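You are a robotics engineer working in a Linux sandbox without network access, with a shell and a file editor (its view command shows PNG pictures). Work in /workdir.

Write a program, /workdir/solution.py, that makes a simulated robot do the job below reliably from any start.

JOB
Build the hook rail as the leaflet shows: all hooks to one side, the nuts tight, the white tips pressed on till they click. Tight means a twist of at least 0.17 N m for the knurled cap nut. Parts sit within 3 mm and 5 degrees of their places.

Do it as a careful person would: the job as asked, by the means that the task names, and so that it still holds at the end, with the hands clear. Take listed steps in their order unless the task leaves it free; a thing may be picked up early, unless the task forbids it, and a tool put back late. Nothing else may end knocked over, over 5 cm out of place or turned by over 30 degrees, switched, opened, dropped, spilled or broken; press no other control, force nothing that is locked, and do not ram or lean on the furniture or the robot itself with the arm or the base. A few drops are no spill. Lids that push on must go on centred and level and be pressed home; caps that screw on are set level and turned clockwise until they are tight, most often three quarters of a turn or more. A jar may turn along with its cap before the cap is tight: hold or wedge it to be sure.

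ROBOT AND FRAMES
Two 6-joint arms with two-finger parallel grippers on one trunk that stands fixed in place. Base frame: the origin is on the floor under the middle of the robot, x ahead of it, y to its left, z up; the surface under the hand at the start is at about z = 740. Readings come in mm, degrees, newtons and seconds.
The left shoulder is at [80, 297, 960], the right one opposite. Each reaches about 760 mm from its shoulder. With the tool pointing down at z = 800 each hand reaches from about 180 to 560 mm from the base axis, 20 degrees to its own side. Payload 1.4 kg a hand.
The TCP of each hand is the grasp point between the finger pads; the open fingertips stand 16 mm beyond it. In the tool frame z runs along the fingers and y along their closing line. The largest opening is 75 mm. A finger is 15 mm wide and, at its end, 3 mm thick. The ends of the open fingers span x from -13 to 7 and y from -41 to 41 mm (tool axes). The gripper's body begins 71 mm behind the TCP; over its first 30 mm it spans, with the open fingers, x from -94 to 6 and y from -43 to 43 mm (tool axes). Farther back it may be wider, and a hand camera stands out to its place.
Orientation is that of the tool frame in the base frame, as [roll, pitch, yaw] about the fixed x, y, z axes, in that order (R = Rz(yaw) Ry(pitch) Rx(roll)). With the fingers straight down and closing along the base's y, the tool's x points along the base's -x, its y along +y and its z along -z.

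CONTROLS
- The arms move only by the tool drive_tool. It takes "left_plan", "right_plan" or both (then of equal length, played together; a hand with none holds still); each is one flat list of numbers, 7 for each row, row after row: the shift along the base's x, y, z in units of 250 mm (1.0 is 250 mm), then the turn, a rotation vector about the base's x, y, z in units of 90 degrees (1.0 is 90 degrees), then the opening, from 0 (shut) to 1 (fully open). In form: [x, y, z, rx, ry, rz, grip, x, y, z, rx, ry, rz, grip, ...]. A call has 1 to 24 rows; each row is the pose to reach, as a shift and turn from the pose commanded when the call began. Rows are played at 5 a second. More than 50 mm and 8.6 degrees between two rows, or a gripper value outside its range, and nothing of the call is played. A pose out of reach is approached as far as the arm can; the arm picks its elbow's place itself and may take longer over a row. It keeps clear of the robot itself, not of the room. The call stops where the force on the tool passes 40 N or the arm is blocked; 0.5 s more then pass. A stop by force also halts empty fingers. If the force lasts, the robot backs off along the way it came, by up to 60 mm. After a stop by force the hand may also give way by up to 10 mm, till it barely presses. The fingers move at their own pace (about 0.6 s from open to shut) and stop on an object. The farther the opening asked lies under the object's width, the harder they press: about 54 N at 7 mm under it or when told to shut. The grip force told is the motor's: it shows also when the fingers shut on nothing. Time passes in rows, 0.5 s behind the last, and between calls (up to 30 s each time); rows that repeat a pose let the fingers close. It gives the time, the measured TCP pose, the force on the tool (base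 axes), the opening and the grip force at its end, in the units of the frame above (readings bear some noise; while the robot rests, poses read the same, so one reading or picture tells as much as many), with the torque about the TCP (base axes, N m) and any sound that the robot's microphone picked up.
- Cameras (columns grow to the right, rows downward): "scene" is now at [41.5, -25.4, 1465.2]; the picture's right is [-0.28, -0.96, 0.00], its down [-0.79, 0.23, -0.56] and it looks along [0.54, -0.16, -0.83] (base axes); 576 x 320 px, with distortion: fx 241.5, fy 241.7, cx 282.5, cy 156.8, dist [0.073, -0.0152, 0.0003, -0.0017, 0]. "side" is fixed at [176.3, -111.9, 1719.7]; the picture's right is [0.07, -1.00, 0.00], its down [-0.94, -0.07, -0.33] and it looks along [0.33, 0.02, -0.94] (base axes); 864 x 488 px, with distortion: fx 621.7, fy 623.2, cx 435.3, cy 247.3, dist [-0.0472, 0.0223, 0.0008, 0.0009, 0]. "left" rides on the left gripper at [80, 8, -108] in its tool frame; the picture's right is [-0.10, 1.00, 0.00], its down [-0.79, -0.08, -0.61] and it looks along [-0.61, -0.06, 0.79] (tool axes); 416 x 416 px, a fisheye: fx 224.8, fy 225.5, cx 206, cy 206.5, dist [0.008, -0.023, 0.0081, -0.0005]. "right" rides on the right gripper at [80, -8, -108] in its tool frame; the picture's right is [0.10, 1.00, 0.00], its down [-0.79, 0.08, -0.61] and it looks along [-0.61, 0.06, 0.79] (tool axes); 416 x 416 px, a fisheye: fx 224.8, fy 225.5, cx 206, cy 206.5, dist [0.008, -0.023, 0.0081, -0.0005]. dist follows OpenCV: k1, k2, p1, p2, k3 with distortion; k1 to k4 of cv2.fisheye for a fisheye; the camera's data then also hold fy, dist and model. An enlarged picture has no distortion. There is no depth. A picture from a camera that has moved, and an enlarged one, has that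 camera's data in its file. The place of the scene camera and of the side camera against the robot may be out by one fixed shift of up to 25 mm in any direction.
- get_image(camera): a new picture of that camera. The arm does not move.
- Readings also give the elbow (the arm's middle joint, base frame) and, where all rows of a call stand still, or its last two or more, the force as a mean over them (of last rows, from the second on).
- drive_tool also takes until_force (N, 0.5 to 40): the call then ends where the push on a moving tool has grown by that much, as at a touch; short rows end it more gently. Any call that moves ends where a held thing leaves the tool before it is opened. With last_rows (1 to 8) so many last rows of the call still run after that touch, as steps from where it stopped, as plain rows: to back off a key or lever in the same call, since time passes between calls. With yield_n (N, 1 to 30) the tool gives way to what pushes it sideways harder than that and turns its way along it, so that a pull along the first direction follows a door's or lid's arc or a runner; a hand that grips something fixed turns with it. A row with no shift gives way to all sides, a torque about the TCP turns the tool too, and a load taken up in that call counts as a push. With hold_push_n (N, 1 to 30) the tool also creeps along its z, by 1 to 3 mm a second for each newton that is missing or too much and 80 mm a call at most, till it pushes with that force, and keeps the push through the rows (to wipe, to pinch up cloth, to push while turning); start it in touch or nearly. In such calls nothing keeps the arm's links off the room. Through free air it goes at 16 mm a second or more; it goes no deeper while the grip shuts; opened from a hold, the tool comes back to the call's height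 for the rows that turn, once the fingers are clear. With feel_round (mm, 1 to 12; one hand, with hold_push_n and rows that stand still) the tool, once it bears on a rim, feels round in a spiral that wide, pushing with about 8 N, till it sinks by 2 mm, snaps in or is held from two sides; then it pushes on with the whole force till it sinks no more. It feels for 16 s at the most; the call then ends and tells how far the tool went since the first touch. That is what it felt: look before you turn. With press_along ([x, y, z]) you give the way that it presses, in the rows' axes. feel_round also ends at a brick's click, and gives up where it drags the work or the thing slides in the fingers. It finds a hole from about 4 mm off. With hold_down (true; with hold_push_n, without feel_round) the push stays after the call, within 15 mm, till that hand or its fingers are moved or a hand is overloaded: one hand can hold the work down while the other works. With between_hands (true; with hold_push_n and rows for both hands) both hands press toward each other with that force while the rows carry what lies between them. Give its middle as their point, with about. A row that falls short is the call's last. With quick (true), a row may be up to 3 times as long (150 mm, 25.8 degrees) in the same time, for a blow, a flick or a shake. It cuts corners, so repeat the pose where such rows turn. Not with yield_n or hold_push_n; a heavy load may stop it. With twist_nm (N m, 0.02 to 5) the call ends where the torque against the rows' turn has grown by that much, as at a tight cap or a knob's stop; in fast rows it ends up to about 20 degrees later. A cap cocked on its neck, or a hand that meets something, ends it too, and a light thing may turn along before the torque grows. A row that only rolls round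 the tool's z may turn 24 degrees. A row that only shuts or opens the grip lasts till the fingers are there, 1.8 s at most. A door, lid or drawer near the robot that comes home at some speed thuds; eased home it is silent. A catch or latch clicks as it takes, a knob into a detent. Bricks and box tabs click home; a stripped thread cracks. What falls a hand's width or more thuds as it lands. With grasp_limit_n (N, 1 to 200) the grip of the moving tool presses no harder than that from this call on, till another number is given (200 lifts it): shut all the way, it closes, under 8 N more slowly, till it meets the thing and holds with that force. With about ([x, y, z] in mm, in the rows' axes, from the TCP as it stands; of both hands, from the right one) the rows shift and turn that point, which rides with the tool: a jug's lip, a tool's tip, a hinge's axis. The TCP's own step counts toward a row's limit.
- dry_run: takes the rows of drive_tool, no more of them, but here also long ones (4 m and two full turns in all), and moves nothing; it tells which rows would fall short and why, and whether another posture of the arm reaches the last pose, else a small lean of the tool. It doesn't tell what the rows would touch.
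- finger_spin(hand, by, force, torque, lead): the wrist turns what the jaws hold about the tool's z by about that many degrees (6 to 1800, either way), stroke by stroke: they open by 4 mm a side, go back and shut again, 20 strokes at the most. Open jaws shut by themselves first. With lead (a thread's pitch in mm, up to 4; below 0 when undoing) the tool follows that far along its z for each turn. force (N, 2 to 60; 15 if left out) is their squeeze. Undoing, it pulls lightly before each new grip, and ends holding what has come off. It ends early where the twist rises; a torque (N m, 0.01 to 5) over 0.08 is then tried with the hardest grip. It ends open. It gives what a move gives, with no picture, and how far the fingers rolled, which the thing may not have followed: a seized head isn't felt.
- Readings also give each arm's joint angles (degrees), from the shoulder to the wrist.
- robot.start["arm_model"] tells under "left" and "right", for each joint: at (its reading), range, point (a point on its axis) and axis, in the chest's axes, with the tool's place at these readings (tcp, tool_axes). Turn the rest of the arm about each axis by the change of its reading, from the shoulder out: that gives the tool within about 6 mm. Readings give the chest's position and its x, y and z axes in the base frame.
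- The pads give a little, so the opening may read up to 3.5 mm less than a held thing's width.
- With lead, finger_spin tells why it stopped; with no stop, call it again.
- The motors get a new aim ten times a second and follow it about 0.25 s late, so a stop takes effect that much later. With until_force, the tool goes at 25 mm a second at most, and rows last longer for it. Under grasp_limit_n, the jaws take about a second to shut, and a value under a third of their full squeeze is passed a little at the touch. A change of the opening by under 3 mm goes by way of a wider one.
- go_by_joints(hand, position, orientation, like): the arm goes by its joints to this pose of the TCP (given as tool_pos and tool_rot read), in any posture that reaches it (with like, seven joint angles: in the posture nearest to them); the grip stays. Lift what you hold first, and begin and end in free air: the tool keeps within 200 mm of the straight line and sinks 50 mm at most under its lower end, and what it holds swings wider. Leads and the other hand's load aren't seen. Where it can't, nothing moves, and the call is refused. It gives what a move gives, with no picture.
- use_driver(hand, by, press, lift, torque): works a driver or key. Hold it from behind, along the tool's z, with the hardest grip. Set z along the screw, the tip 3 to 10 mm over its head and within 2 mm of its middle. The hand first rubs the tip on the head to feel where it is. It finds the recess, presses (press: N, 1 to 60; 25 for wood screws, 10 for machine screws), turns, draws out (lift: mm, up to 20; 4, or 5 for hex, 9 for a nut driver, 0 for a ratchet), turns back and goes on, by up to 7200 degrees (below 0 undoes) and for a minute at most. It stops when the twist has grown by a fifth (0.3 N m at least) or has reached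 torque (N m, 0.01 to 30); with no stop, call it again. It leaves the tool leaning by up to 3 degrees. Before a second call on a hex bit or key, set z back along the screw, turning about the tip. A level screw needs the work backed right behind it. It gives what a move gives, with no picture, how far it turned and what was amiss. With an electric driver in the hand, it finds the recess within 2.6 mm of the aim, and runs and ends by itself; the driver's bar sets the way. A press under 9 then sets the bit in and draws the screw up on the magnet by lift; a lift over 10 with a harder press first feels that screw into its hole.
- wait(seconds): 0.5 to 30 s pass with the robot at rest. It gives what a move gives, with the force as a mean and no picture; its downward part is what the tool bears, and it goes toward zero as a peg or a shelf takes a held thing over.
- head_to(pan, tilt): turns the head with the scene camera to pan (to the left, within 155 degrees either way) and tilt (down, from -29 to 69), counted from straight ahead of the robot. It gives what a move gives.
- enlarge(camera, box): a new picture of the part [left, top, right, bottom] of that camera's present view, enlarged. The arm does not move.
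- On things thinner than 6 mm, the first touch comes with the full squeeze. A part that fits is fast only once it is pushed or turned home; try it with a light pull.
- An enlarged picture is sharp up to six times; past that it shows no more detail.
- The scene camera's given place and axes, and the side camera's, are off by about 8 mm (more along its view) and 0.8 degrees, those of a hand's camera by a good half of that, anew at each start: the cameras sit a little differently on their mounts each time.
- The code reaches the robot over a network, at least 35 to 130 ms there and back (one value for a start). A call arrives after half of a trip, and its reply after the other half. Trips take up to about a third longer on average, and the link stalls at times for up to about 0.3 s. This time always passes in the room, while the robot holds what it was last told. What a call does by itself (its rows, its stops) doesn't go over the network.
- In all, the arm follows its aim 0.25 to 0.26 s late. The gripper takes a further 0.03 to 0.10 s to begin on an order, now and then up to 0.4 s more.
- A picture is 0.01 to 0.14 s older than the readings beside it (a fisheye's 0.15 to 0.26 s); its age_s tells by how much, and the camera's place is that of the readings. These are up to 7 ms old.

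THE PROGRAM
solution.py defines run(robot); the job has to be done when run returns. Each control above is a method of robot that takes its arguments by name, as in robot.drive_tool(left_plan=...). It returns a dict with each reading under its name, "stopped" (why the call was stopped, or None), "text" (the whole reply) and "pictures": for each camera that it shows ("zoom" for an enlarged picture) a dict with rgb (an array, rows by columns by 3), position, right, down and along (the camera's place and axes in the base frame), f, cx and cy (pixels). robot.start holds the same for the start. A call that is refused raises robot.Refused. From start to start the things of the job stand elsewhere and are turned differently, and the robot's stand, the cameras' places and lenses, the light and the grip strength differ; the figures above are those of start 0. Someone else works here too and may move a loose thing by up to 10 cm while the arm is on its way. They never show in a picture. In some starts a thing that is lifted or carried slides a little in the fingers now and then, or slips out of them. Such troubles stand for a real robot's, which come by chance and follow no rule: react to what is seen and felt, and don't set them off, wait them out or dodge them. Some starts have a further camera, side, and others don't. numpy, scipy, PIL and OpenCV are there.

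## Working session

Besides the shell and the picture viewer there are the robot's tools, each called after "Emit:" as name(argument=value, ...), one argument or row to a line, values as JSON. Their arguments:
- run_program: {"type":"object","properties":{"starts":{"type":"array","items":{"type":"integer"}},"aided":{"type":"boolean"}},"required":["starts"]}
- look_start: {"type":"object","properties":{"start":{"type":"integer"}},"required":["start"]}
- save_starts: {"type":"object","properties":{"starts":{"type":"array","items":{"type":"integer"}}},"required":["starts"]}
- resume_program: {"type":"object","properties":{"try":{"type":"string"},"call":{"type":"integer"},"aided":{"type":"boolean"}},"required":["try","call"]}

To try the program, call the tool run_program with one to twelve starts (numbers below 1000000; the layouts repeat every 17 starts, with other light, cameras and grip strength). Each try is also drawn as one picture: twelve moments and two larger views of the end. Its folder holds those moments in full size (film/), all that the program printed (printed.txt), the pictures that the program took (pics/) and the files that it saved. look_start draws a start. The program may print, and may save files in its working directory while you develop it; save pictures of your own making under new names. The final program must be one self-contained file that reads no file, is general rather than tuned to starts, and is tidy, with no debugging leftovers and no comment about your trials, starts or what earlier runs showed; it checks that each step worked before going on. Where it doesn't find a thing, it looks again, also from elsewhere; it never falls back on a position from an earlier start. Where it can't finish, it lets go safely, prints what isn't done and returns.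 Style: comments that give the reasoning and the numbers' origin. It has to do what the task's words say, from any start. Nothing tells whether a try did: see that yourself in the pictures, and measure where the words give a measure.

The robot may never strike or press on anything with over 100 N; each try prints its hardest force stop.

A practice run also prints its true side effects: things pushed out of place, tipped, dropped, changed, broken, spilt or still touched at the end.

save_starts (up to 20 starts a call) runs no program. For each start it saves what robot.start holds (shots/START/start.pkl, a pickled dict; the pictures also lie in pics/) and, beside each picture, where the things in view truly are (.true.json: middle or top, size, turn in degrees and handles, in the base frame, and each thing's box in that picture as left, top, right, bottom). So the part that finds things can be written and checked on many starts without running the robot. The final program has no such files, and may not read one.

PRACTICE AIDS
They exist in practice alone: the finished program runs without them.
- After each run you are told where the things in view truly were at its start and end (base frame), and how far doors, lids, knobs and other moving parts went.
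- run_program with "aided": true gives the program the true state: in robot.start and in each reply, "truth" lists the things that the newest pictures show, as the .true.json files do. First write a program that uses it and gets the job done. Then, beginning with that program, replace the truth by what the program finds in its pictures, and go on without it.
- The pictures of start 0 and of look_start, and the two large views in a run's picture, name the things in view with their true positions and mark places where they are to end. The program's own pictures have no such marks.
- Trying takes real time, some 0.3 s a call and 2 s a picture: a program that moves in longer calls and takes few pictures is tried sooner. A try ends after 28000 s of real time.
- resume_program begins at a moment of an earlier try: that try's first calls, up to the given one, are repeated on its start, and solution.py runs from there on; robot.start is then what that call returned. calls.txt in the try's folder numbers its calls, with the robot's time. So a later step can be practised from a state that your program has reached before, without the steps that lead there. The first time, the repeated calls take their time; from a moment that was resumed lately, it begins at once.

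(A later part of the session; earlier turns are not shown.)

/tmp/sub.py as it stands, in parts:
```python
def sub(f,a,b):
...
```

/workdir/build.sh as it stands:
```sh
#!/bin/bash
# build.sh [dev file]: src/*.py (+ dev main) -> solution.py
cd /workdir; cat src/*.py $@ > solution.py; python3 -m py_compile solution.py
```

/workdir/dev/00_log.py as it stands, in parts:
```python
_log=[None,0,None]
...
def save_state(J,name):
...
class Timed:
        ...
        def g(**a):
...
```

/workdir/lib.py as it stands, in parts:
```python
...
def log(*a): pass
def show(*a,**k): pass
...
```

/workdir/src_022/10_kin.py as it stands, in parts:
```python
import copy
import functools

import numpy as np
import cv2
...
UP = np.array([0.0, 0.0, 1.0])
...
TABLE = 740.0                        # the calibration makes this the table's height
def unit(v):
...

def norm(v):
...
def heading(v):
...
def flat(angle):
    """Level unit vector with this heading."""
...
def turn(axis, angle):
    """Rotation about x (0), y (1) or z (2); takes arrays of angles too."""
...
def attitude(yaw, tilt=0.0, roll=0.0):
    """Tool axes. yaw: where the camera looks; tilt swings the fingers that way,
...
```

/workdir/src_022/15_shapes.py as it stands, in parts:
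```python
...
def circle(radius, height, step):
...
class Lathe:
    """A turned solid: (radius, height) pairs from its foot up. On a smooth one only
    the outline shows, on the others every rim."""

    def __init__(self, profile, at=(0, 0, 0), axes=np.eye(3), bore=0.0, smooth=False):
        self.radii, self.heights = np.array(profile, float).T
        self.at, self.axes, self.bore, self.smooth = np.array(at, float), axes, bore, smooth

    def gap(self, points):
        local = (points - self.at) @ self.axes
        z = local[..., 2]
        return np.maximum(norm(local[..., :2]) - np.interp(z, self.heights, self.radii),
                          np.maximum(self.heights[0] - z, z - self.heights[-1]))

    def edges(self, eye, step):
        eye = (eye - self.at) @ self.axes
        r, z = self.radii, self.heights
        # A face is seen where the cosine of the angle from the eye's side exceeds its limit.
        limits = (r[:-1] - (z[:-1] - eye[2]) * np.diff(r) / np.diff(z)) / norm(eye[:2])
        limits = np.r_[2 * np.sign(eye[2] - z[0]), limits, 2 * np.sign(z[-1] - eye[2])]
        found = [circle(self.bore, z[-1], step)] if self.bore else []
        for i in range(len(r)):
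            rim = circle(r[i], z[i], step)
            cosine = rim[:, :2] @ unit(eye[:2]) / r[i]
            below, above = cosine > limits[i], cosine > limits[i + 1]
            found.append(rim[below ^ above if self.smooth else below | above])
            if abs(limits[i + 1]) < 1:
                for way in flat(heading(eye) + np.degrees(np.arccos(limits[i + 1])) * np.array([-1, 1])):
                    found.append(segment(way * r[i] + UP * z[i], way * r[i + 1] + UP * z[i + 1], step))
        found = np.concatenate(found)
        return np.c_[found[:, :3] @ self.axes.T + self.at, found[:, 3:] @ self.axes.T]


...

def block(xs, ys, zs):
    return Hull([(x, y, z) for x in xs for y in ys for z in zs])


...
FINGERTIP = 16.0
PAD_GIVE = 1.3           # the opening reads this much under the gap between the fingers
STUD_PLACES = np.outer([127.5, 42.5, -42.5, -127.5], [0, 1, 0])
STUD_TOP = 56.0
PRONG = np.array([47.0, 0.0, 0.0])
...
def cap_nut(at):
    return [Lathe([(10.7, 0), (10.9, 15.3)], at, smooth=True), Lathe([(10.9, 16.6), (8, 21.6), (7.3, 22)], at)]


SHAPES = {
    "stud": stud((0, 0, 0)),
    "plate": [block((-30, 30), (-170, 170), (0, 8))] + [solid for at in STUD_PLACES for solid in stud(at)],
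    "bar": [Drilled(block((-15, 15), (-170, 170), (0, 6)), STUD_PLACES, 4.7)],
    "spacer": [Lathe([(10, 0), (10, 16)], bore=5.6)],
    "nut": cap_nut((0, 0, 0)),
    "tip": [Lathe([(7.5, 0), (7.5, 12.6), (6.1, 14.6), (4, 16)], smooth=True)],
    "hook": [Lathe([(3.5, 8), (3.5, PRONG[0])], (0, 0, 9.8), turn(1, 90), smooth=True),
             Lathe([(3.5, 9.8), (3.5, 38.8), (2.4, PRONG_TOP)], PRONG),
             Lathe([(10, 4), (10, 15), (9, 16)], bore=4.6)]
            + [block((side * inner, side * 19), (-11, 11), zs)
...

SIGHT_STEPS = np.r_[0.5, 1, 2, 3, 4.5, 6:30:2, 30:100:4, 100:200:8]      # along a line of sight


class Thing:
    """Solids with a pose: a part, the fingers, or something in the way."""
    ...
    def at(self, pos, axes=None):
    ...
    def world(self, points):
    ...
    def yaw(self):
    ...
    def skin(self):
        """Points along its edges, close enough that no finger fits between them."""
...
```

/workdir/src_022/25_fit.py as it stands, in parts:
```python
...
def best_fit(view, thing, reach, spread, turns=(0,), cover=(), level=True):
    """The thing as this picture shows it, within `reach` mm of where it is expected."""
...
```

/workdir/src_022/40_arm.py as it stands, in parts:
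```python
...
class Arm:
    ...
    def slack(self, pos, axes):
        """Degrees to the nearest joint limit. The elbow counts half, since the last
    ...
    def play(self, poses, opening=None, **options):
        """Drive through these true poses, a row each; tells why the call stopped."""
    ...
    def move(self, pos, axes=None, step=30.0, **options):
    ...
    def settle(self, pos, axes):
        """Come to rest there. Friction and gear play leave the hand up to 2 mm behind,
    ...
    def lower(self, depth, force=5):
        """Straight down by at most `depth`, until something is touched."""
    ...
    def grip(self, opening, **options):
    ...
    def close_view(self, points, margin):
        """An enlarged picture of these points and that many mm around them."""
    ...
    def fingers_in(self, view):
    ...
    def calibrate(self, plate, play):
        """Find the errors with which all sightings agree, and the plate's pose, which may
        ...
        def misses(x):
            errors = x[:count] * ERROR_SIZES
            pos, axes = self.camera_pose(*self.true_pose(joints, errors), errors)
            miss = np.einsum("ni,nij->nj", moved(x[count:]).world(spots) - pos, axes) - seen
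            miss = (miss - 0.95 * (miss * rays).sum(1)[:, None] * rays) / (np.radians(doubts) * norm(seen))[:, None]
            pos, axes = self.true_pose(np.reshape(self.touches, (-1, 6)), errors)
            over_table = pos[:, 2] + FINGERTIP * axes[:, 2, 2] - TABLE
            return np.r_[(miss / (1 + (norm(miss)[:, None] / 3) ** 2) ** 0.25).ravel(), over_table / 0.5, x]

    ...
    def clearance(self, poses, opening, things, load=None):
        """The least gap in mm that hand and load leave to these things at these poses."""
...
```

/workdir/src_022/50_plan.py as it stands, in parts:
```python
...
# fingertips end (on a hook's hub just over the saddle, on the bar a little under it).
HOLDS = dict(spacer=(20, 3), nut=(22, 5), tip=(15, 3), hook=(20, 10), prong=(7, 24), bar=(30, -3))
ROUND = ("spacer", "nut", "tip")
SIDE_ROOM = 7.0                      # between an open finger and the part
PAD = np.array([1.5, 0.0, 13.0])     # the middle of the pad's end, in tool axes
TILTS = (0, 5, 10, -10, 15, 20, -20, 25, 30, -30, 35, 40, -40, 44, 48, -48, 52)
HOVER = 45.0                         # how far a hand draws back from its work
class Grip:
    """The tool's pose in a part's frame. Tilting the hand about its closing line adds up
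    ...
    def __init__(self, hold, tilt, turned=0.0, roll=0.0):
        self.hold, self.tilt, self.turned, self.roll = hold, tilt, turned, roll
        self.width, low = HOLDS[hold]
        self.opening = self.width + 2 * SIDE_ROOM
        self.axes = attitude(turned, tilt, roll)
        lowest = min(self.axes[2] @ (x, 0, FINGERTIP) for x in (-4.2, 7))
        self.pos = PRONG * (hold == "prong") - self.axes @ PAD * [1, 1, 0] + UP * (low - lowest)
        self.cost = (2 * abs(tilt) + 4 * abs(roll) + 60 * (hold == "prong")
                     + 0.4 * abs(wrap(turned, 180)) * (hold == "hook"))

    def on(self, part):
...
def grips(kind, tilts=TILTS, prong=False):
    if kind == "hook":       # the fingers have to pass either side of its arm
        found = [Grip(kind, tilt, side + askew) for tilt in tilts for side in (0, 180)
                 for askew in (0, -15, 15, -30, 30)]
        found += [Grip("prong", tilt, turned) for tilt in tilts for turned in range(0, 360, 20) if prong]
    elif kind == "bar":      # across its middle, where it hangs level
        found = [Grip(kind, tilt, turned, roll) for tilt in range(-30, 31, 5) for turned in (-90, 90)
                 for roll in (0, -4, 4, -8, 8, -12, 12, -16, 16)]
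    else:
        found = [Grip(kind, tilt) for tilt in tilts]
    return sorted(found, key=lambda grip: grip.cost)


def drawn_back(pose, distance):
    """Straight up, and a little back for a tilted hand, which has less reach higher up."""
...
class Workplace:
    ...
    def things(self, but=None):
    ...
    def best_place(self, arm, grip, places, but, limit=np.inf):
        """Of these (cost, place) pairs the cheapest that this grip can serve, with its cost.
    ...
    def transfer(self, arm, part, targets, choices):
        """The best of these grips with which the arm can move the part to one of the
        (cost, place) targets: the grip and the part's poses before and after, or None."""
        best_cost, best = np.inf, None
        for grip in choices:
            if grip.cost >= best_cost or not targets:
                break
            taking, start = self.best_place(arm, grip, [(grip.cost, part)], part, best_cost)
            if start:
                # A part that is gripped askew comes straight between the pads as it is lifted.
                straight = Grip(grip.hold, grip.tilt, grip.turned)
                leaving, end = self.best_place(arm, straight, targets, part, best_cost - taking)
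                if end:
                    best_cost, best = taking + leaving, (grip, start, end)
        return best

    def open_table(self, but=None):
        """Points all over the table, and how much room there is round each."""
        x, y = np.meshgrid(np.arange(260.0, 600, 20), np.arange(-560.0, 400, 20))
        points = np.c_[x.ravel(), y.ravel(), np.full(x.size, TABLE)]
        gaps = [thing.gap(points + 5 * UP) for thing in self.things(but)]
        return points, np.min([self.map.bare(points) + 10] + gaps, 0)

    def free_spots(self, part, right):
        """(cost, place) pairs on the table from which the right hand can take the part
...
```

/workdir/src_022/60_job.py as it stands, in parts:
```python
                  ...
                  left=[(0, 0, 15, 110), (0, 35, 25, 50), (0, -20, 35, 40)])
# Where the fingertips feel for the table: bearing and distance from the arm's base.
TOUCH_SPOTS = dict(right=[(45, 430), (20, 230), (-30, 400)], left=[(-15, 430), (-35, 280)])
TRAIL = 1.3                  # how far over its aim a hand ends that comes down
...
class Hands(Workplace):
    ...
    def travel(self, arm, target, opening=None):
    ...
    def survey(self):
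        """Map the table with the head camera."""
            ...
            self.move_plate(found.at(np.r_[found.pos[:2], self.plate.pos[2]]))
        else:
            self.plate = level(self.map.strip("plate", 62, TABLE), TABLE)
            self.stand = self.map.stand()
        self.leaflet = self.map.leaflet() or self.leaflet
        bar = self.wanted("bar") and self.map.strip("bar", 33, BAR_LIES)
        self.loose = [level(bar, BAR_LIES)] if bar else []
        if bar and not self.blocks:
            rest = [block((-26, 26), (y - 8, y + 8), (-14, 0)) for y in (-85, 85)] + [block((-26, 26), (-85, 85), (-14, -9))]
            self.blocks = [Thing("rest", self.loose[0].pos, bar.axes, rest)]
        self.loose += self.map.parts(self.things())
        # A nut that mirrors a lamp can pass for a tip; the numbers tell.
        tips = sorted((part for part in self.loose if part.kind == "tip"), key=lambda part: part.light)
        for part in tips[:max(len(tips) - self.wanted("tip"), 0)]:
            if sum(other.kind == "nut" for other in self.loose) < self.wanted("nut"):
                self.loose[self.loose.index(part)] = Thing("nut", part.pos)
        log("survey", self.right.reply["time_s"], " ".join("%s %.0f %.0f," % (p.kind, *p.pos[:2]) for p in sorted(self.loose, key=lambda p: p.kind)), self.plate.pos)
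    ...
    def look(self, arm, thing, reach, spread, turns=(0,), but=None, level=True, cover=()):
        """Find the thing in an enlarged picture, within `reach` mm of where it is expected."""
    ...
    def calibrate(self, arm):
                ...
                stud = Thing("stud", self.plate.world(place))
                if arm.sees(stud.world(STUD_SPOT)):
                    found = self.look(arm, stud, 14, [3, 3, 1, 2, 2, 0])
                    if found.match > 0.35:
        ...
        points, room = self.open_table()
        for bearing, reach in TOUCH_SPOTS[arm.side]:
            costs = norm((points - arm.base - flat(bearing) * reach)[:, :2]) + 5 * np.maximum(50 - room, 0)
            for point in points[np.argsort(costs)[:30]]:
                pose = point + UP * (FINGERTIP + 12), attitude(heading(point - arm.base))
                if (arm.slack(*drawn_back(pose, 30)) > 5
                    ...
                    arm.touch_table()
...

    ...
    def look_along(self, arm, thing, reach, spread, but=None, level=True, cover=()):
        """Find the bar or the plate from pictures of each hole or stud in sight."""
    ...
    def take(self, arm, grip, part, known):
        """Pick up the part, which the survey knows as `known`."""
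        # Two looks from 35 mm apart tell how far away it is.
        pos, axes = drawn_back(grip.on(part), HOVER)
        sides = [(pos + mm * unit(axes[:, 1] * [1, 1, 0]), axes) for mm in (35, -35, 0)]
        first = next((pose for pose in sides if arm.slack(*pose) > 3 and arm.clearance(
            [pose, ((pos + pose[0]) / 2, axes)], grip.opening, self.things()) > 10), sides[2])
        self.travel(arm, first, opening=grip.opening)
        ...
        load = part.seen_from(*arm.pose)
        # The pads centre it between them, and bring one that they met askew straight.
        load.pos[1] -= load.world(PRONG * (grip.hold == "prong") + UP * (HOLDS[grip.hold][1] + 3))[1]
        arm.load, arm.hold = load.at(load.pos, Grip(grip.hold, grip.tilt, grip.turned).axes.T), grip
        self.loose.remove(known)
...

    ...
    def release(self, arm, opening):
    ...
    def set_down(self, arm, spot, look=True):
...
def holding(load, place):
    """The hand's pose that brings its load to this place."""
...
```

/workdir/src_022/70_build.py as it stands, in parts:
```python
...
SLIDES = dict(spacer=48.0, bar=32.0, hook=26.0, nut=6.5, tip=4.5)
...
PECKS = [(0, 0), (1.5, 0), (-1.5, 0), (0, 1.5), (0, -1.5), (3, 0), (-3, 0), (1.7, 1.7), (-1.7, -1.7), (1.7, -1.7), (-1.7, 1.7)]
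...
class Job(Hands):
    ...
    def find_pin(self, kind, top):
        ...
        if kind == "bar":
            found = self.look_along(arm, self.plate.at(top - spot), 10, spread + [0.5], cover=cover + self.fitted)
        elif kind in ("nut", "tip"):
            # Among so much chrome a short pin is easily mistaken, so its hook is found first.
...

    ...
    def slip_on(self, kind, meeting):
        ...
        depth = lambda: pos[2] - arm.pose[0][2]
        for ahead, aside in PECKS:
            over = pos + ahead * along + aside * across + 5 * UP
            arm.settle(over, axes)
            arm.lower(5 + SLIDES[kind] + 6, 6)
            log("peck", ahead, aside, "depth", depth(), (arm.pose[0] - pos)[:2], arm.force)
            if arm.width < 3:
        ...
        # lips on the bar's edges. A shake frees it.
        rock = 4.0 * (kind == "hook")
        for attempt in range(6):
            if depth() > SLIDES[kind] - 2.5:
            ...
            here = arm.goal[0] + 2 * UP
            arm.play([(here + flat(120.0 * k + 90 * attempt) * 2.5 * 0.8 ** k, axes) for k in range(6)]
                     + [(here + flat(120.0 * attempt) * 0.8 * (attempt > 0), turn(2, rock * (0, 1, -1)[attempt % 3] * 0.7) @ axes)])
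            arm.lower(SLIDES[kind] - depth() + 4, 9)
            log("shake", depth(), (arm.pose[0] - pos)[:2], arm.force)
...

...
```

```bash
cd /workdir && python3 - <<'E'
from sub import sub
# ---- shapes: bores at both ends, fallen parts
f='src/15_shapes.py'
sub(f,'''    """A turned solid: (radius, height) pairs from its foot up. On a smooth one only
    the outline shows, on the others every rim."""

    def __init__(self, profile, at=(0, 0, 0), axes=np.eye(3), bore=0.0, smooth=False):
        self.radii, self.heights = np.array(profile, float).T
        self.at, self.axes, self.bore, self.smooth = np.array(at, float), axes, bore, smooth

    def gap(self, points):
        local = (points - self.at) @ self.axes
        z = local[..., 2]
        return np.maximum(norm(local[..., :2]) - np.interp(z, self.heights, self.radii),
                          np.maximum(self.heights[0] - z, z - self.heights[-1]))

    def edges(self, eye, step):
        eye = (eye - self.at) @ self.axes
''','''    """A turned solid: (radius, height) pairs from its foot up, and the radii of the holes
    in its foot and top. On a smooth one only the outline shows, on the others every rim."""

    def __init__(self, profile, at=(0, 0, 0), bores=(0, 0), smooth=False):
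        self.radii, self.heights = np.array(profile, float).T
        self.at, self.bores, self.smooth = np.array(at, float), bores, smooth

    def gap(self, points):
        local = points - self.at
        z = local[..., 2]
        return np.maximum(norm(local[..., :2]) - np.interp(z, self.heights, self.radii),
                          np.maximum(self.heights[0] - z, z - self.heights[-1]))

    def edges(self, eye, step):
        eye = eye - self.at
''')
sub(f,"        found = [circle(self.bore, z[-1], step)] if self.bore else []\n","        found = [circle(bore, height, step) for bore, height in zip(self.bores, z[[0, -1]]) if bore]\n")
sub(f,'''        found = np.concatenate(found)
        return np.c_[found[:, :3] @ self.axes.T + self.at, found[:, 3:] @ self.axes.T]
''','''        return np.concatenate(found) + np.r_[self.at, 0, 0, 0]
''')
sub(f,'''def block(xs, ys, zs):''','''class Posed:
    """A solid that is turned and shifted."""

    def __init__(self, solid, pos, axes):
        self.solid, self.pos, self.axes = solid, np.array(pos, float), axes

    def gap(self, points):
        return self.solid.gap((points - self.pos) @ self.axes)

    def edges(self, eye, step):
        found = self.solid.edges((eye - self.pos) @ self.axes, step)
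        return np.c_[found[:, :3] @ self.axes.T + self.pos, found[:, 3:] @ self.axes.T]


def block(xs, ys, zs):''')
sub(f,"[Lathe([(10.7, 0), (10.9, 15.3)], at, smooth=True),","[Lathe([(10.7, 0), (10.9, 15.3)], at, (4.6, 0), smooth=True),")
sub(f,"bore=5.6)","bores=(5.6, 5.6))")
sub(f,"(4, 16)], smooth=True)","(4, 16)], bores=(4.2, 0), smooth=True)")
sub(f,"[Lathe([(3.5, 8), (3.5, PRONG[0])], (0, 0, 9.8), turn(1, 90), smooth=True),","[Posed(Lathe([(3.5, 8), (3.5, PRONG[0])], smooth=True), (0, 0, 9.8), turn(1, 90)),")
sub(f,"bore=4.6)]","bores=(4.6, 4.6))]")
sub(f,'''}


SIGHT_STEPS''','''}

# How a dropped part can come to rest, from its convex hull and centre of mass. In the part's
# own axes: what points down, the line to grip along and the point to grip at; then that
# point's height. The shape is built over that point, with y as the line and its top toward x.
RESTS = {
    "lying spacer": ((1, 0, 0), (0, 1, 0), (0, 0, 10), 9.7),
    "lying nut": ((1, 0, 0), (0, 1, 0), (0, 0, 11), 10.8),
    "lying tip": ((1, 0, 0), (0, 1, 0), (0, 0, 9), 7.4),
    "left-lying hook": ((0, 0.98, 0.21), (-1, 0, 0), (0, -8, 5), 19.4),
    "right-lying hook": ((0, -0.98, 0.21), (1, 0, 0), (0, 8, 5), 19.4),
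    "upturned nut": ((0, 0, 1), (0, 1, 0), (0, 0, 8), 14.0),
    "upturned tip": ((0, 0, 1), (0, 1, 0), (0, 0, 6), 10.0),
    "upturned hook": ((-0.41, 0, 0.91), (0, 1, 0), (0, 0, 8), 11.0),
}


def fallen(kind, down, line, point, height):
    up = -unit(np.array(down, float))
    axes = np.array([np.cross(line, up), line, up])
    return [Posed(solid, UP * height - axes @ point, axes) for solid in SHAPES[kind]]


SHAPES.update({name: fallen(name.split()[-1], *rest) for name, rest in RESTS.items()})
SIGHT_STEPS''')

# ---- grips
f='src/50_plan.py'
sub(f,"hook=(20, 10),","hook=(20, 8.5),")
sub(f,'''PAD = np.array([1.5, 0.0, 13.0])     # the middle of the pad's end, in tool axes
''','''PAD = np.array([(x, 0, FINGERTIP - back) for back in np.arange(0, 12, 0.5) for x in np.linspace(7, -4.2 - 0.9 * back, 24)])
''')
sub(f,'''        lowest = min(self.axes[2] @ (x, 0, FINGERTIP) for x in (-4.2, 7))
        self.pos = PRONG * (hold == "prong") - self.axes @ PAD * [1, 1, 0] + UP * (low - lowest)
''','''        # The pad's lowest 4 mm go over the part's middle; beside that they would squeeze it out.
        # A tilted pad ends in a corner, and that fits into the notch in a hook's saddle.
        pad = PAD @ self.axes.T
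        lowest, deeper = pad[:, 2].min(), 0.06 * abs(tilt) * (hold == "hook")
        middle = pad[pad[:, 2] < lowest + 4].mean(0) * [1, 1, 0]
        self.pos = PRONG * (hold == "prong") - middle + UP * (low - deeper - lowest)
''')
sub(f,'''                # A part that is gripped askew comes straight between the pads as it is lifted.
                straight = Grip(grip.hold, grip.tilt, grip.turned)
                leaving, end = self.best_place(arm, straight, targets, part, best_cost - taking)
''','''                leaving, end = self.best_place(arm, grip, targets, part, best_cost - taking)
''')
sub(f,"for tilt in range(-30, 31, 5) for turned in (-90, 90)","for tilt in range(-30, 21, 5) for turned in (-90, 90)")

f='src/60_job.py'
sub(f,"[block((-26, 26), (-85, 85), (-14, -9))]","[block((-9, 9), (-85, 85), (-14, -9))]")
sub(f,'''# Where the fingertips feel for the table: bearing and distance from the arm's base.
TOUCH_SPOTS = dict(right=[(45, 430), (20, 230), (-30, 400)], left=[(-15, 430), (-35, 280)])''',
'''# Where the fingertips feel for the table: bearing and distance from the arm's base, and tilt.
TOUCH_SPOTS = dict(right=[(45, 430, 0), (20, 230, 0), (-30, 400, 0), (-15, 570, 35)],
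                   left=[(-15, 430, 0), (-35, 280, 0), (-5, 550, 35)])''')
sub(f,"for bearing, reach in TOUCH_SPOTS","for bearing, reach, tilt in TOUCH_SPOTS")
sub(f,"pose = point + UP * (FINGERTIP + 12), attitude(heading(point - arm.base))","pose = point + UP * (FINGERTIP + 12), attitude(heading(point - arm.base), tilt)")
sub(f,"        # The pads centre it between them, and bring one that they met askew straight.\n","        # The pads centre it between them.\n")
sub(f,"load.at(load.pos, Grip(grip.hold, grip.tilt, grip.turned).axes.T), grip","load.at(load.pos, grip.axes.T), grip")
sub(f,"for mm in (35, -35, 0)]","for mm in (45, -45, 30, -30, 0)]")
sub(f,"> 10), sides[2])","> 10), sides[-1])")
sub(f,"# Two looks from 35 mm apart","# Two looks from 45 mm apart")
sub('src/50_plan.py',"np.arange(260.0, 600, 20)","np.arange(260.0, 640, 20)")
f='src/40_arm.py'
sub(f,"over_table = pos[:, 2] + FINGERTIP * axes[:, 2, 2] - TABLE","over_table = pos[:, 2] + (axes[:, 2] @ PAD.T).min(1) - TABLE")
sub('src/50_plan.py','''PAD = np.array([(x, 0, FINGERTIP - back) for back in np.arange(0, 12, 0.5) for x in np.linspace(7, -4.2 - 0.9 * back, 24)])
''','')
sub('src/15_shapes.py','''STUD_PLACES = ''','''PAD = np.array([(x, 0, FINGERTIP - back) for back in np.arange(0, 12, 0.5)
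                for x in np.linspace(7, -4.2 - 0.9 * back, 24)])      # points all over a pad's end
STUD_PLACES = ''')

f='src/70_build.py'
sub(f,'''            found = self.look_along(arm, self.plate.at(top - spot), 10, spread + [0.5], cover=cover + self.fitted)
''','''            # The stud under the camera gives the place, and the plate's long edge the yaw.
            place = min(STUD_PLACES, key=lambda place: norm(self.plate.world(place) - arm.lens.pos))
            stud = self.look(arm, Thing("stud", top - spot + self.plate.axes @ place), 13, spread + [0], cover=cover)
            slab = Thing("plate", stud.pos - self.plate.axes @ place, self.plate.axes, SHAPES["plate"][:1])
            view = arm.close_view(stud.pos, 45)
            slab = best_fit(view, slab, 3, [2, 0, 0, 0, 0, 1.5], (-2, -1, 0, 1, 2), cover + self.fitted + [arm.fingers_in(view)])
            log("  slab", slab.pos - stud.pos + self.plate.axes @ place, slab.yaw - self.plate.yaw, slab.match)
            show(view, [slab], "slab", cover)
            found = self.plate.at(stud.pos - slab.axes @ place, slab.axes)
            found.match = stud.match
''')
sub(f,'''        for ahead, aside in PECKS:
            over = pos + ahead * along + aside * across + 5 * UP
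            arm.settle(over, axes)
            arm.lower(5 + SLIDES[kind] + 6, 6)
''','''        # The bar has to meet four studs at once, and its ends may hang some mm low.
        rise, swings = (9, (0, 0.6, -0.6)) if kind == "bar" else (5, (0,))
        for swing, (ahead, aside) in itertools.product(swings, PECKS):
            over, axes = pos + ahead * along + aside * across + rise * UP, turn(2, swing) @ meeting[1]
            arm.settle(over, axes)
            arm.lower(rise + SLIDES[kind] + 6, 6)
''')
sub(f,'''        rock = 4.0 * (kind == "hook")
        for attempt in range(6):''','''        rock = dict(hook=2.8, bar=0.4).get(kind, 0)
        for attempt in range(9):''')
sub(f,'''            arm.play([(here + flat(120.0 * k + 90 * attempt) * 2.5 * 0.8 ** k, axes) for k in range(6)]
                     + [(here + flat(120.0 * attempt) * 0.8 * (attempt > 0), turn(2, rock * (0, 1, -1)[attempt % 3] * 0.7) @ axes)])
''','''            arm.play([(here + flat(120.0 * k + 90 * attempt) * 2.5 * 0.8 ** k, turn(2, 2 * (-0.7) ** k) @ axes) for k in range(7)]
                     + [(here + flat(100.0 * attempt) * 0.8 * (attempt > 0), turn(2, rock * (0, 1, -1)[attempt % 3]) @ axes)])
''')
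sub('src/10_kin.py',"import functools\n","import functools\nimport itertools\n")
E
python3 - <<'E'
from lib import *
for n in RESTS:
    t=Thing(n,(0,0,0));p=np.concatenate([s.edges(np.array(e,float),.5)[:,:3] for s in t.solids for e in ([1,2000,5],[2000,1,5],[1,-2000,5],[-2000,1,5],[1,0,2000])]);print(n,p.min(0).round(1),p.max(0).round(1))
for t in (0,10,25,40,48,-30): g=Grip('hook',t);print(t,g.pos.round(1),(g.pos+g.axes@[7,0,16]).round(1),(g.pos+g.axes@[-4.2,0,16]).round(1))
E
```

```text
lying spacer [-10.  -10.   -0.3] [ 6.  10.  19.7]
lying nut [-11.  -10.9  -0.1] [11.  10.9 21.7]
lying tip [-9.  -7.5 -0.1] [ 7.   7.5 14.9]
left-lying hook [ -8.9 -50.5  -0.3] [33.  19.  23.4]
right-lying hook [ -8.9 -19.   -0.3] [33.  50.5 23.4]
upturned nut [-10.9 -10.9   0. ] [10.9 10.9 22. ]
upturned tip [-7.5 -7.5  0. ] [ 7.5  7.5 16. ]
upturned hook [-58.7 -11.    0. ] [20.6 11.  31.9]
0 [ 0.6  0.  24.5] [-6.4  0.   8.5] [4.8 0.  8.5]
10 [-0.9  0.  24.9] [-5.   0.   7.9] [6.  0.  9.8]
25 [-2.8  0.  24.5] [-2.4  0.   7. ] [ 7.8  0.  11.7]
40 [-5.5  0.  22.9] [-0.6  0.   6.1] [ 8.   0.  13.3]
48 [-7.1  0.  21.5] [0.1 0.  5.6] [ 7.6  0.  13.9]
-30 [ 3.   0.  22.7] [-11.1   0.   12.3] [-1.4  0.   6.7]
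```

```bash
cd /workdir && cat > dev/e6.py <<'E'

def run(robot):
    import traceback,pickle
    J=Job(Timed(robot));R=J.right
    rng=np.random.default_rng(int(abs(robot.start['right_tool_pos'][0])*10))
    try:
        J.survey();J.calibrate(R)
        # far hook
        part=max((p for p in J.loose if p.kind=='hook'),key=lambda p:norm(p.pos-R.base))
        try:
            plan=J.transfer(R,part,J.free_spots(part,R),grips('hook'))
            if plan:
                g,a,b=plan;log('== far',g.tilt,g.turned,part.pos)
                J.take(R,g,a,part);J.set_down(R,b)
        except Setback as s:
            log('SETBACK',s);R.load=None;J.release(R,40)
        n=0
        for kind in ['hook','nut','tip','spacer']*3:
            c=sorted((p for p in J.loose if p.kind==kind and not hasattr(p,'done')),key=lambda p:norm(p.pos-R.base))
            if not c or n>=9: continue
            part=c[0];part.done=1
            spots=[(c,s) for c,s in J.free_spots(part,R) if s.pos[0]>290]
            plan=spots and J.transfer(R,part,spots,grips(kind,(0,5,10,15,20)))
            if not plan: continue
            g,a,b=plan;n+=1
            try:
                J.take(R,g,a,part)
                h=rng.uniform(45,90)
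                pose=drawn_back(holding(R.load,b),h);J.travel(R,pose)
                for t in ((48,-48) if rng.random()<.5 else (-48,48)):
                    ax=pose[1]@turn(1,t-g.tilt*(t>0))
                    if R.slack(pose[0],ax)>2 and R.clearance([(pose[0],ax)],40,J.things())>8: break
                else: ax=pose[1]
                R.move(pose[0],ax)
                R.play([(pose[0],ax)],opening=45)
                log('== drop',kind,b.pos,h,t,[(t['name'],t.get('middle')) for t in R.reply.get('truth',[]) if norm(np.array(t.get('middle',[0,0,0]))-b.pos)<70] if 0 else '')
                R.load=None;b.done=1;J.loose.append(b)
                R.move(pose[0]+10*UP,pose[1])
            except Setback as s:
                log('SETBACK',s);R.load=None;J.release(R,40)
        old=[p.pos for p in J.loose if not hasattr(p,'done')]
        J.survey()
        for part in J.loose:
            if part.kind=='bar' or min(norm(part.pos-o) for o in old)<5 and rng.random()<.6: continue
            mid=part.skin.mean(0)*[1,1,0]+TABLE*UP
            for tilt in TILTS:
                pos,axes=drawn_back(Grip('spacer',tilt).on(Thing('spacer',mid,turn(2,heading(mid-R.base)))),60)
                sides=[(pos+mm*axes[:,1],axes) for mm in (25,-25)]
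                if min(R.slack(*s) for s in sides)>3 and R.clearance(sides,75,J.things())>5: break
            else: continue
            J.travel(R,sides[0],opening=75)
            for s in sides:
                R.settle(*s);v=R.close_view(mid+10*UP,55);show(v,[Thing('spacer',mid)],'id',[R.fingers_in(v)])
            log('id',_log[1]-2,part.kind,mid,tilt)
        save_state(J,'end');log('DONE')
    except Exception:
        log('FAILED',traceback.format_exc())
E
./build.sh dev/00_log.py dev/e6.py
```

```text
(no output)
```

Emit:
run_program(
  starts=[19,20,22,23,28],
)

```text
start 19: the program ran to its end; ended at 465 s after 271 calls; force stops 0; side effects: hr nut3 on the floor; picture: runs/023_start19/film.png
truly, at the start (base frame, mm): wall plate middle [489.0, -133.0, 768.0], turned -85.0 degrees; face bar middle [580.0, -100.0, 757.0], turned -90.0 degrees; rail spacer middle [453.0, 232.0, 748.0], turned -14.0 degrees; rail hook middle [308.0, -235.0, 760.0], turned 92.0 degrees; rail spacer middle [415.0, 129.0, 748.0], turned -157.0 degrees; rail hook middle [604.0, -423.0, 760.0], turned -107.0 degrees; rail spacer middle [435.0, 181.0, 748.0], turned -90.0 degrees; rail hook middle [482.0, -371.0, 760.0], turned -39.0 degrees; rail spacer middle [634.0, 271.0, 748.0], turned 0.0 degrees; rail hook middle [344.0, -447.0, 760.0], turned -62.0 degrees; knurled cap nut middle [670.0, 86.0, 751.0], turned -3.0 degrees; hook tip middle [416.0, -113.0, 748.0], turned -19.0 degrees; knurled cap nut middle [390.0, -19.0, 751.0], turned 114.0 degrees; hook tip middle [281.0, -275.0, 748.0], turned 13.0 degrees; knurled cap nut middle [364.0, -179.0, 751.0], turned 126.0 degrees; hook tip middle [383.0, -75.0, 748.0], turned 69.0 degrees
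truly, at the end (base frame, mm): wall plate middle [489.0, -133.0, 768.0], turned -85.0 degrees; face bar middle [580.0, -100.0, 757.0], turned -90.0 degrees; rail spacer middle [453.0, 232.0, 748.0], turned -14.0 degrees; rail hook middle [308.0, -235.0, 760.0], turned 92.0 degrees; rail spacer middle [378.0, 81.0, 748.0], turned -148.0 degrees; rail hook middle [438.0, -324.0, 760.0], turned -68.0 degrees; rail spacer middle [435.0, 181.0, 748.0], turned -90.0 degrees; rail hook middle [482.0, -371.0, 760.0], turned -39.0 degrees; rail spacer middle [634.0, 271.0, 748.0], turned 0.0 degrees; rail hook middle [340.0, -430.0, 760.0], turned -90.0 degrees; knurled cap nut middle [670.0, 86.0, 751.0], turned -3.0 degrees; hook tip middle [416.0, -113.0, 748.0], turned -19.0 degrees; knurled cap nut middle [422.0, -253.0, 751.0], turned -46.0 degrees; hook tip middle [262.0, -132.0, 747.0], turned 3.0 degrees; knurled cap nut middle [387.0, -86.0, 751.0], turned -91.0 degrees; hook tip middle [384.0, -65.0, 748.0], turned 65.0 degrees

start 20: the program ran to its end; ended at 450 s after 265 calls; force stops 0; side effects: none; picture: runs/023_start20/film.png
truly, at the start (base frame, mm): wall plate middle [430.0, -150.0, 768.0], turned -90.0 degrees; face bar middle [521.0, -100.0, 757.0], turned -89.0 degrees; rail spacer middle [334.0, -41.0, 748.0], turned -64.0 degrees; rail hook middle [279.0, -348.0, 760.0], turned 92.0 degrees; rail spacer middle [376.0, 166.0, 748.0], turned -37.0 degrees; rail hook middle [594.0, -368.0, 760.0], turned 31.0 degrees; rail spacer middle [340.0, 121.0, 748.0], turned 76.0 degrees; rail hook middle [373.0, -564.0, 760.0], turned 117.0 degrees; rail spacer middle [589.0, 28.0, 748.0], turned 107.0 degrees; rail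 hook middle [557.0, -483.0, 760.0], turned -108.0 degrees; knurled cap nut middle [301.0, 61.0, 751.0], turned -91.0 degrees; hook tip middle [298.0, 118.0, 748.0], turned -134.0 degrees; knurled cap nut middle [548.0, 133.0, 751.0], turned 55.0 degrees; hook tip middle [230.0, -2.0, 748.0], turned 136.0 degrees; knurled cap nut middle [653.0, 90.0, 751.0], turned -38.0 degrees; hook tip middle [331.0, -103.0, 748.0], turned 135.0 degrees
truly, at the end (base frame, mm): wall plate middle [430.0, -150.0, 768.0], turned -90.0 degrees; face bar middle [521.0, -100.0, 757.0], turned -89.0 degrees; rail spacer middle [309.0, -32.0, 749.0], turned -37.0 degrees; rail hook middle [259.0, -475.0, 748.0], turned -123.0 degrees; rail spacer middle [376.0, 166.0, 748.0], turned -37.0 degrees; rail hook middle [594.0, -368.0, 760.0], turned 31.0 degrees; rail spacer middle [292.0, -448.0, 748.0], turned 83.0 degrees; rail hook middle [366.0, -564.0, 760.0], turned 132.0 degrees; rail spacer middle [589.0, 28.0, 748.0], turned 107.0 degrees; rail hook middle [324.0, -417.0, 760.0], turned -83.0 degrees; knurled cap nut middle [312.0, -189.0, 751.0], turned -121.0 degrees; hook tip middle [298.0, 118.0, 748.0], turned -134.0 degrees; knurled cap nut middle [548.0, 133.0, 751.0], turned 55.0 degrees; hook tip middle [300.0, -1.0, 748.0], turned 57.0 degrees; knurled cap nut middle [653.0, 90.0, 751.0], turned -38.0 degrees; hook tip middle [292.0, -109.0, 748.0], turned 145.0 degrees

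start 22: the program ran to its end; ended at 456 s after 265 calls; force stops 0; side effects: none; picture: runs/023_start22/film.png
truly, at the start (base frame, mm): wall plate middle [468.0, -179.0, 768.0], turned -91.0 degrees; face bar middle [577.0, -179.0, 757.0], turned -98.0 degrees; rail spacer middle [393.0, -75.0, 748.0], turned 10.0 degrees; rail hook middle [684.0, -532.0, 760.0], turned 35.0 degrees; rail spacer middle [355.0, 79.0, 748.0], turned -61.0 degrees; rail hook middle [423.0, -537.0, 760.0], turned 84.0 degrees; rail spacer middle [287.0, 39.0, 748.0], turned -44.0 degrees; rail hook middle [350.0, -251.0, 760.0], turned 101.0 degrees; rail spacer middle [468.0, 73.0, 748.0], turned 94.0 degrees; rail hook middle [471.0, -461.0, 760.0], turned 92.0 degrees; knurled cap nut middle [291.0, 174.0, 751.0], turned -41.0 degrees; hook tip middle [571.0, 49.0, 748.0], turned -149.0 degrees; knurled cap nut middle [346.0, -13.0, 751.0], turned 38.0 degrees; hook tip middle [378.0, -398.0, 748.0], turned 31.0 degrees; knurled cap nut middle [302.0, -87.0, 751.0], turned 150.0 degrees; hook tip middle [633.0, 111.0, 748.0], turned 141.0 degrees
truly, at the end (base frame, mm): wall plate middle [468.0, -179.0, 768.0], turned -91.0 degrees; face bar middle [577.0, -179.0, 757.0], turned -98.0 degrees; rail spacer middle [367.0, -281.0, 748.0], turned -2.0 degrees; rail hook middle [408.0, -444.0, 747.0], turned -93.0 degrees; rail spacer middle [355.0, 79.0, 748.0], turned -61.0 degrees; rail hook middle [435.0, -591.0, 748.0], turned 54.0 degrees; rail spacer middle [274.0, -52.0, 748.0], turned -43.0 degrees; rail hook middle [369.0, -194.0, 748.0], turned -6.0 degrees; rail spacer middle [468.0, 73.0, 748.0], turned 94.0 degrees; rail hook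 middle [471.0, -461.0, 760.0], turned 92.0 degrees; knurled cap nut middle [291.0, 174.0, 751.0], turned -41.0 degrees; hook tip middle [571.0, 49.0, 748.0], turned -149.0 degrees; knurled cap nut middle [354.0, -43.0, 751.0], turned -121.0 degrees; hook tip middle [350.0, -361.0, 748.0], turned 40.0 degrees; knurled cap nut middle [310.0, -80.0, 751.0], turned 149.0 degrees; hook tip middle [633.0, 111.0, 748.0], turned 141.0 degrees

start 23: the program ran to its end; ended at 497 s after 284 calls; force stops 0; side effects: none; picture: runs/023_start23/film.png
truly, at the start (base frame, mm): wall plate middle [378.0, -151.0, 768.0], turned -86.0 degrees; face bar middle [479.0, -123.0, 757.0], turned -89.0 degrees; rail spacer middle [343.0, 198.0, 748.0], turned -132.0 degrees; rail hook middle [435.0, -437.0, 760.0], turned -25.0 degrees; rail spacer middle [236.0, -114.0, 748.0], turned 135.0 degrees; rail hook middle [266.0, -366.0, 760.0], turned -94.0 degrees; rail spacer middle [459.0, 133.0, 748.0], turned -31.0 degrees; rail hook middle [541.0, -300.0, 760.0], turned -19.0 degrees; rail spacer middle [548.0, -124.0, 748.0], turned -79.0 degrees; rail hook middle [265.0, -496.0, 760.0], turned 70.0 degrees; knurled cap nut middle [240.0, -64.0, 751.0], turned -73.0 degrees; hook tip middle [257.0, -408.0, 748.0], turned 27.0 degrees; knurled cap nut middle [284.0, -183.0, 751.0], turned -150.0 degrees; hook tip middle [219.0, 9.0, 748.0], turned 129.0 degrees; knurled cap nut middle [344.0, 75.0, 751.0], turned -67.0 degrees; hook tip middle [403.0, 102.0, 748.0], turned 90.0 degrees
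truly, at the end (base frame, mm): wall plate middle [378.0, -151.0, 768.0], turned -86.0 degrees; face bar middle [479.0, -123.0, 757.0], turned -89.0 degrees; rail spacer middle [343.0, 198.0, 748.0], turned -132.0 degrees; rail hook middle [497.0, -463.0, 748.0], turned 59.0 degrees; rail spacer middle [306.0, -80.0, 748.0], turned 119.0 degrees; rail hook middle [412.0, -396.0, 748.0], turned 53.0 degrees; rail spacer middle [459.0, 133.0, 748.0], turned -31.0 degrees; rail hook middle [543.0, -295.0, 760.0], turned -17.0 degrees; rail spacer middle [511.0, -356.0, 748.0], turned 149.0 degrees; rail hook middle [230.0, -496.0, 747.0], turned -70.0 degrees; knurled cap nut middle [292.0, -495.0, 751.0], turned -160.0 degrees; hook tip middle [294.0, -315.0, 748.0], turned 61.0 degrees; knurled cap nut middle [380.0, -519.0, 751.0], turned -139.0 degrees; hook tip middle [338.0, -174.0, 747.0], turned 108.0 degrees; knurled cap nut middle [344.0, 75.0, 751.0], turned -67.0 degrees; hook tip middle [403.0, 102.0, 748.0], turned 90.0 degrees

start 28: the program ran to its end; ended at 445 s after 259 calls; force stops 0; side effects: none; picture: runs/023_start28/film.png
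truly, at the start (base frame, mm): wall plate middle [478.0, -206.0, 768.0], turned -85.0 degrees; face bar middle [596.0, -344.0, 757.0], turned -86.0 degrees; rail spacer middle [502.0, 39.0, 748.0], turned 81.0 degrees; rail hook middle [337.0, -361.0, 760.0], turned -131.0 degrees; rail spacer middle [335.0, 18.0, 748.0], turned 99.0 degrees; rail hook middle [415.0, -573.0, 760.0], turned -147.0 degrees; rail spacer middle [598.0, -78.0, 748.0], turned -176.0 degrees; rail hook middle [683.0, -593.0, 760.0], turned -154.0 degrees; rail spacer middle [591.0, -8.0, 748.0], turned 179.0 degrees; rail hook middle [346.0, -449.0, 760.0], turned 89.0 degrees; knurled cap nut middle [347.0, -215.0, 751.0], turned 135.0 degrees; hook tip middle [402.0, -116.0, 748.0], turned -57.0 degrees; knurled cap nut middle [333.0, -72.0, 751.0], turned -157.0 degrees; hook tip middle [284.0, -212.0, 748.0], turned 96.0 degrees; knurled cap nut middle [363.0, 137.0, 751.0], turned 88.0 degrees; hook tip middle [501.0, -425.0, 748.0], turned 177.0 degrees
truly, at the end (base frame, mm): wall plate middle [478.0, -206.0, 768.0], turned -85.0 degrees; face bar middle [596.0, -344.0, 757.0], turned -86.0 degrees; rail spacer middle [502.0, 39.0, 748.0], turned 81.0 degrees; rail hook middle [405.0, -288.0, 748.0], turned 162.0 degrees; rail spacer middle [305.0, 16.0, 748.0], turned 115.0 degrees; rail hook middle [463.0, -476.0, 760.0], turned -56.0 degrees; rail spacer middle [598.0, -78.0, 748.0], turned -176.0 degrees; rail hook middle [683.0, -593.0, 760.0], turned -154.0 degrees; rail spacer middle [591.0, -8.0, 748.0], turned 179.0 degrees; rail hook middle [339.0, -539.0, 747.0], turned 133.0 degrees; knurled cap nut middle [354.0, -222.0, 751.0], turned 108.0 degrees; hook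 tip middle [390.0, -50.0, 748.0], turned -57.0 degrees; knurled cap nut middle [321.0, -77.0, 751.0], turned -161.0 degrees; hook tip middle [301.0, -159.0, 748.0], turned 81.0 degrees; knurled cap nut middle [296.0, 75.0, 751.0], turned 83.0 degrees; hook tip middle [501.0, -425.0, 748.0], turned 177.0 degrees
```

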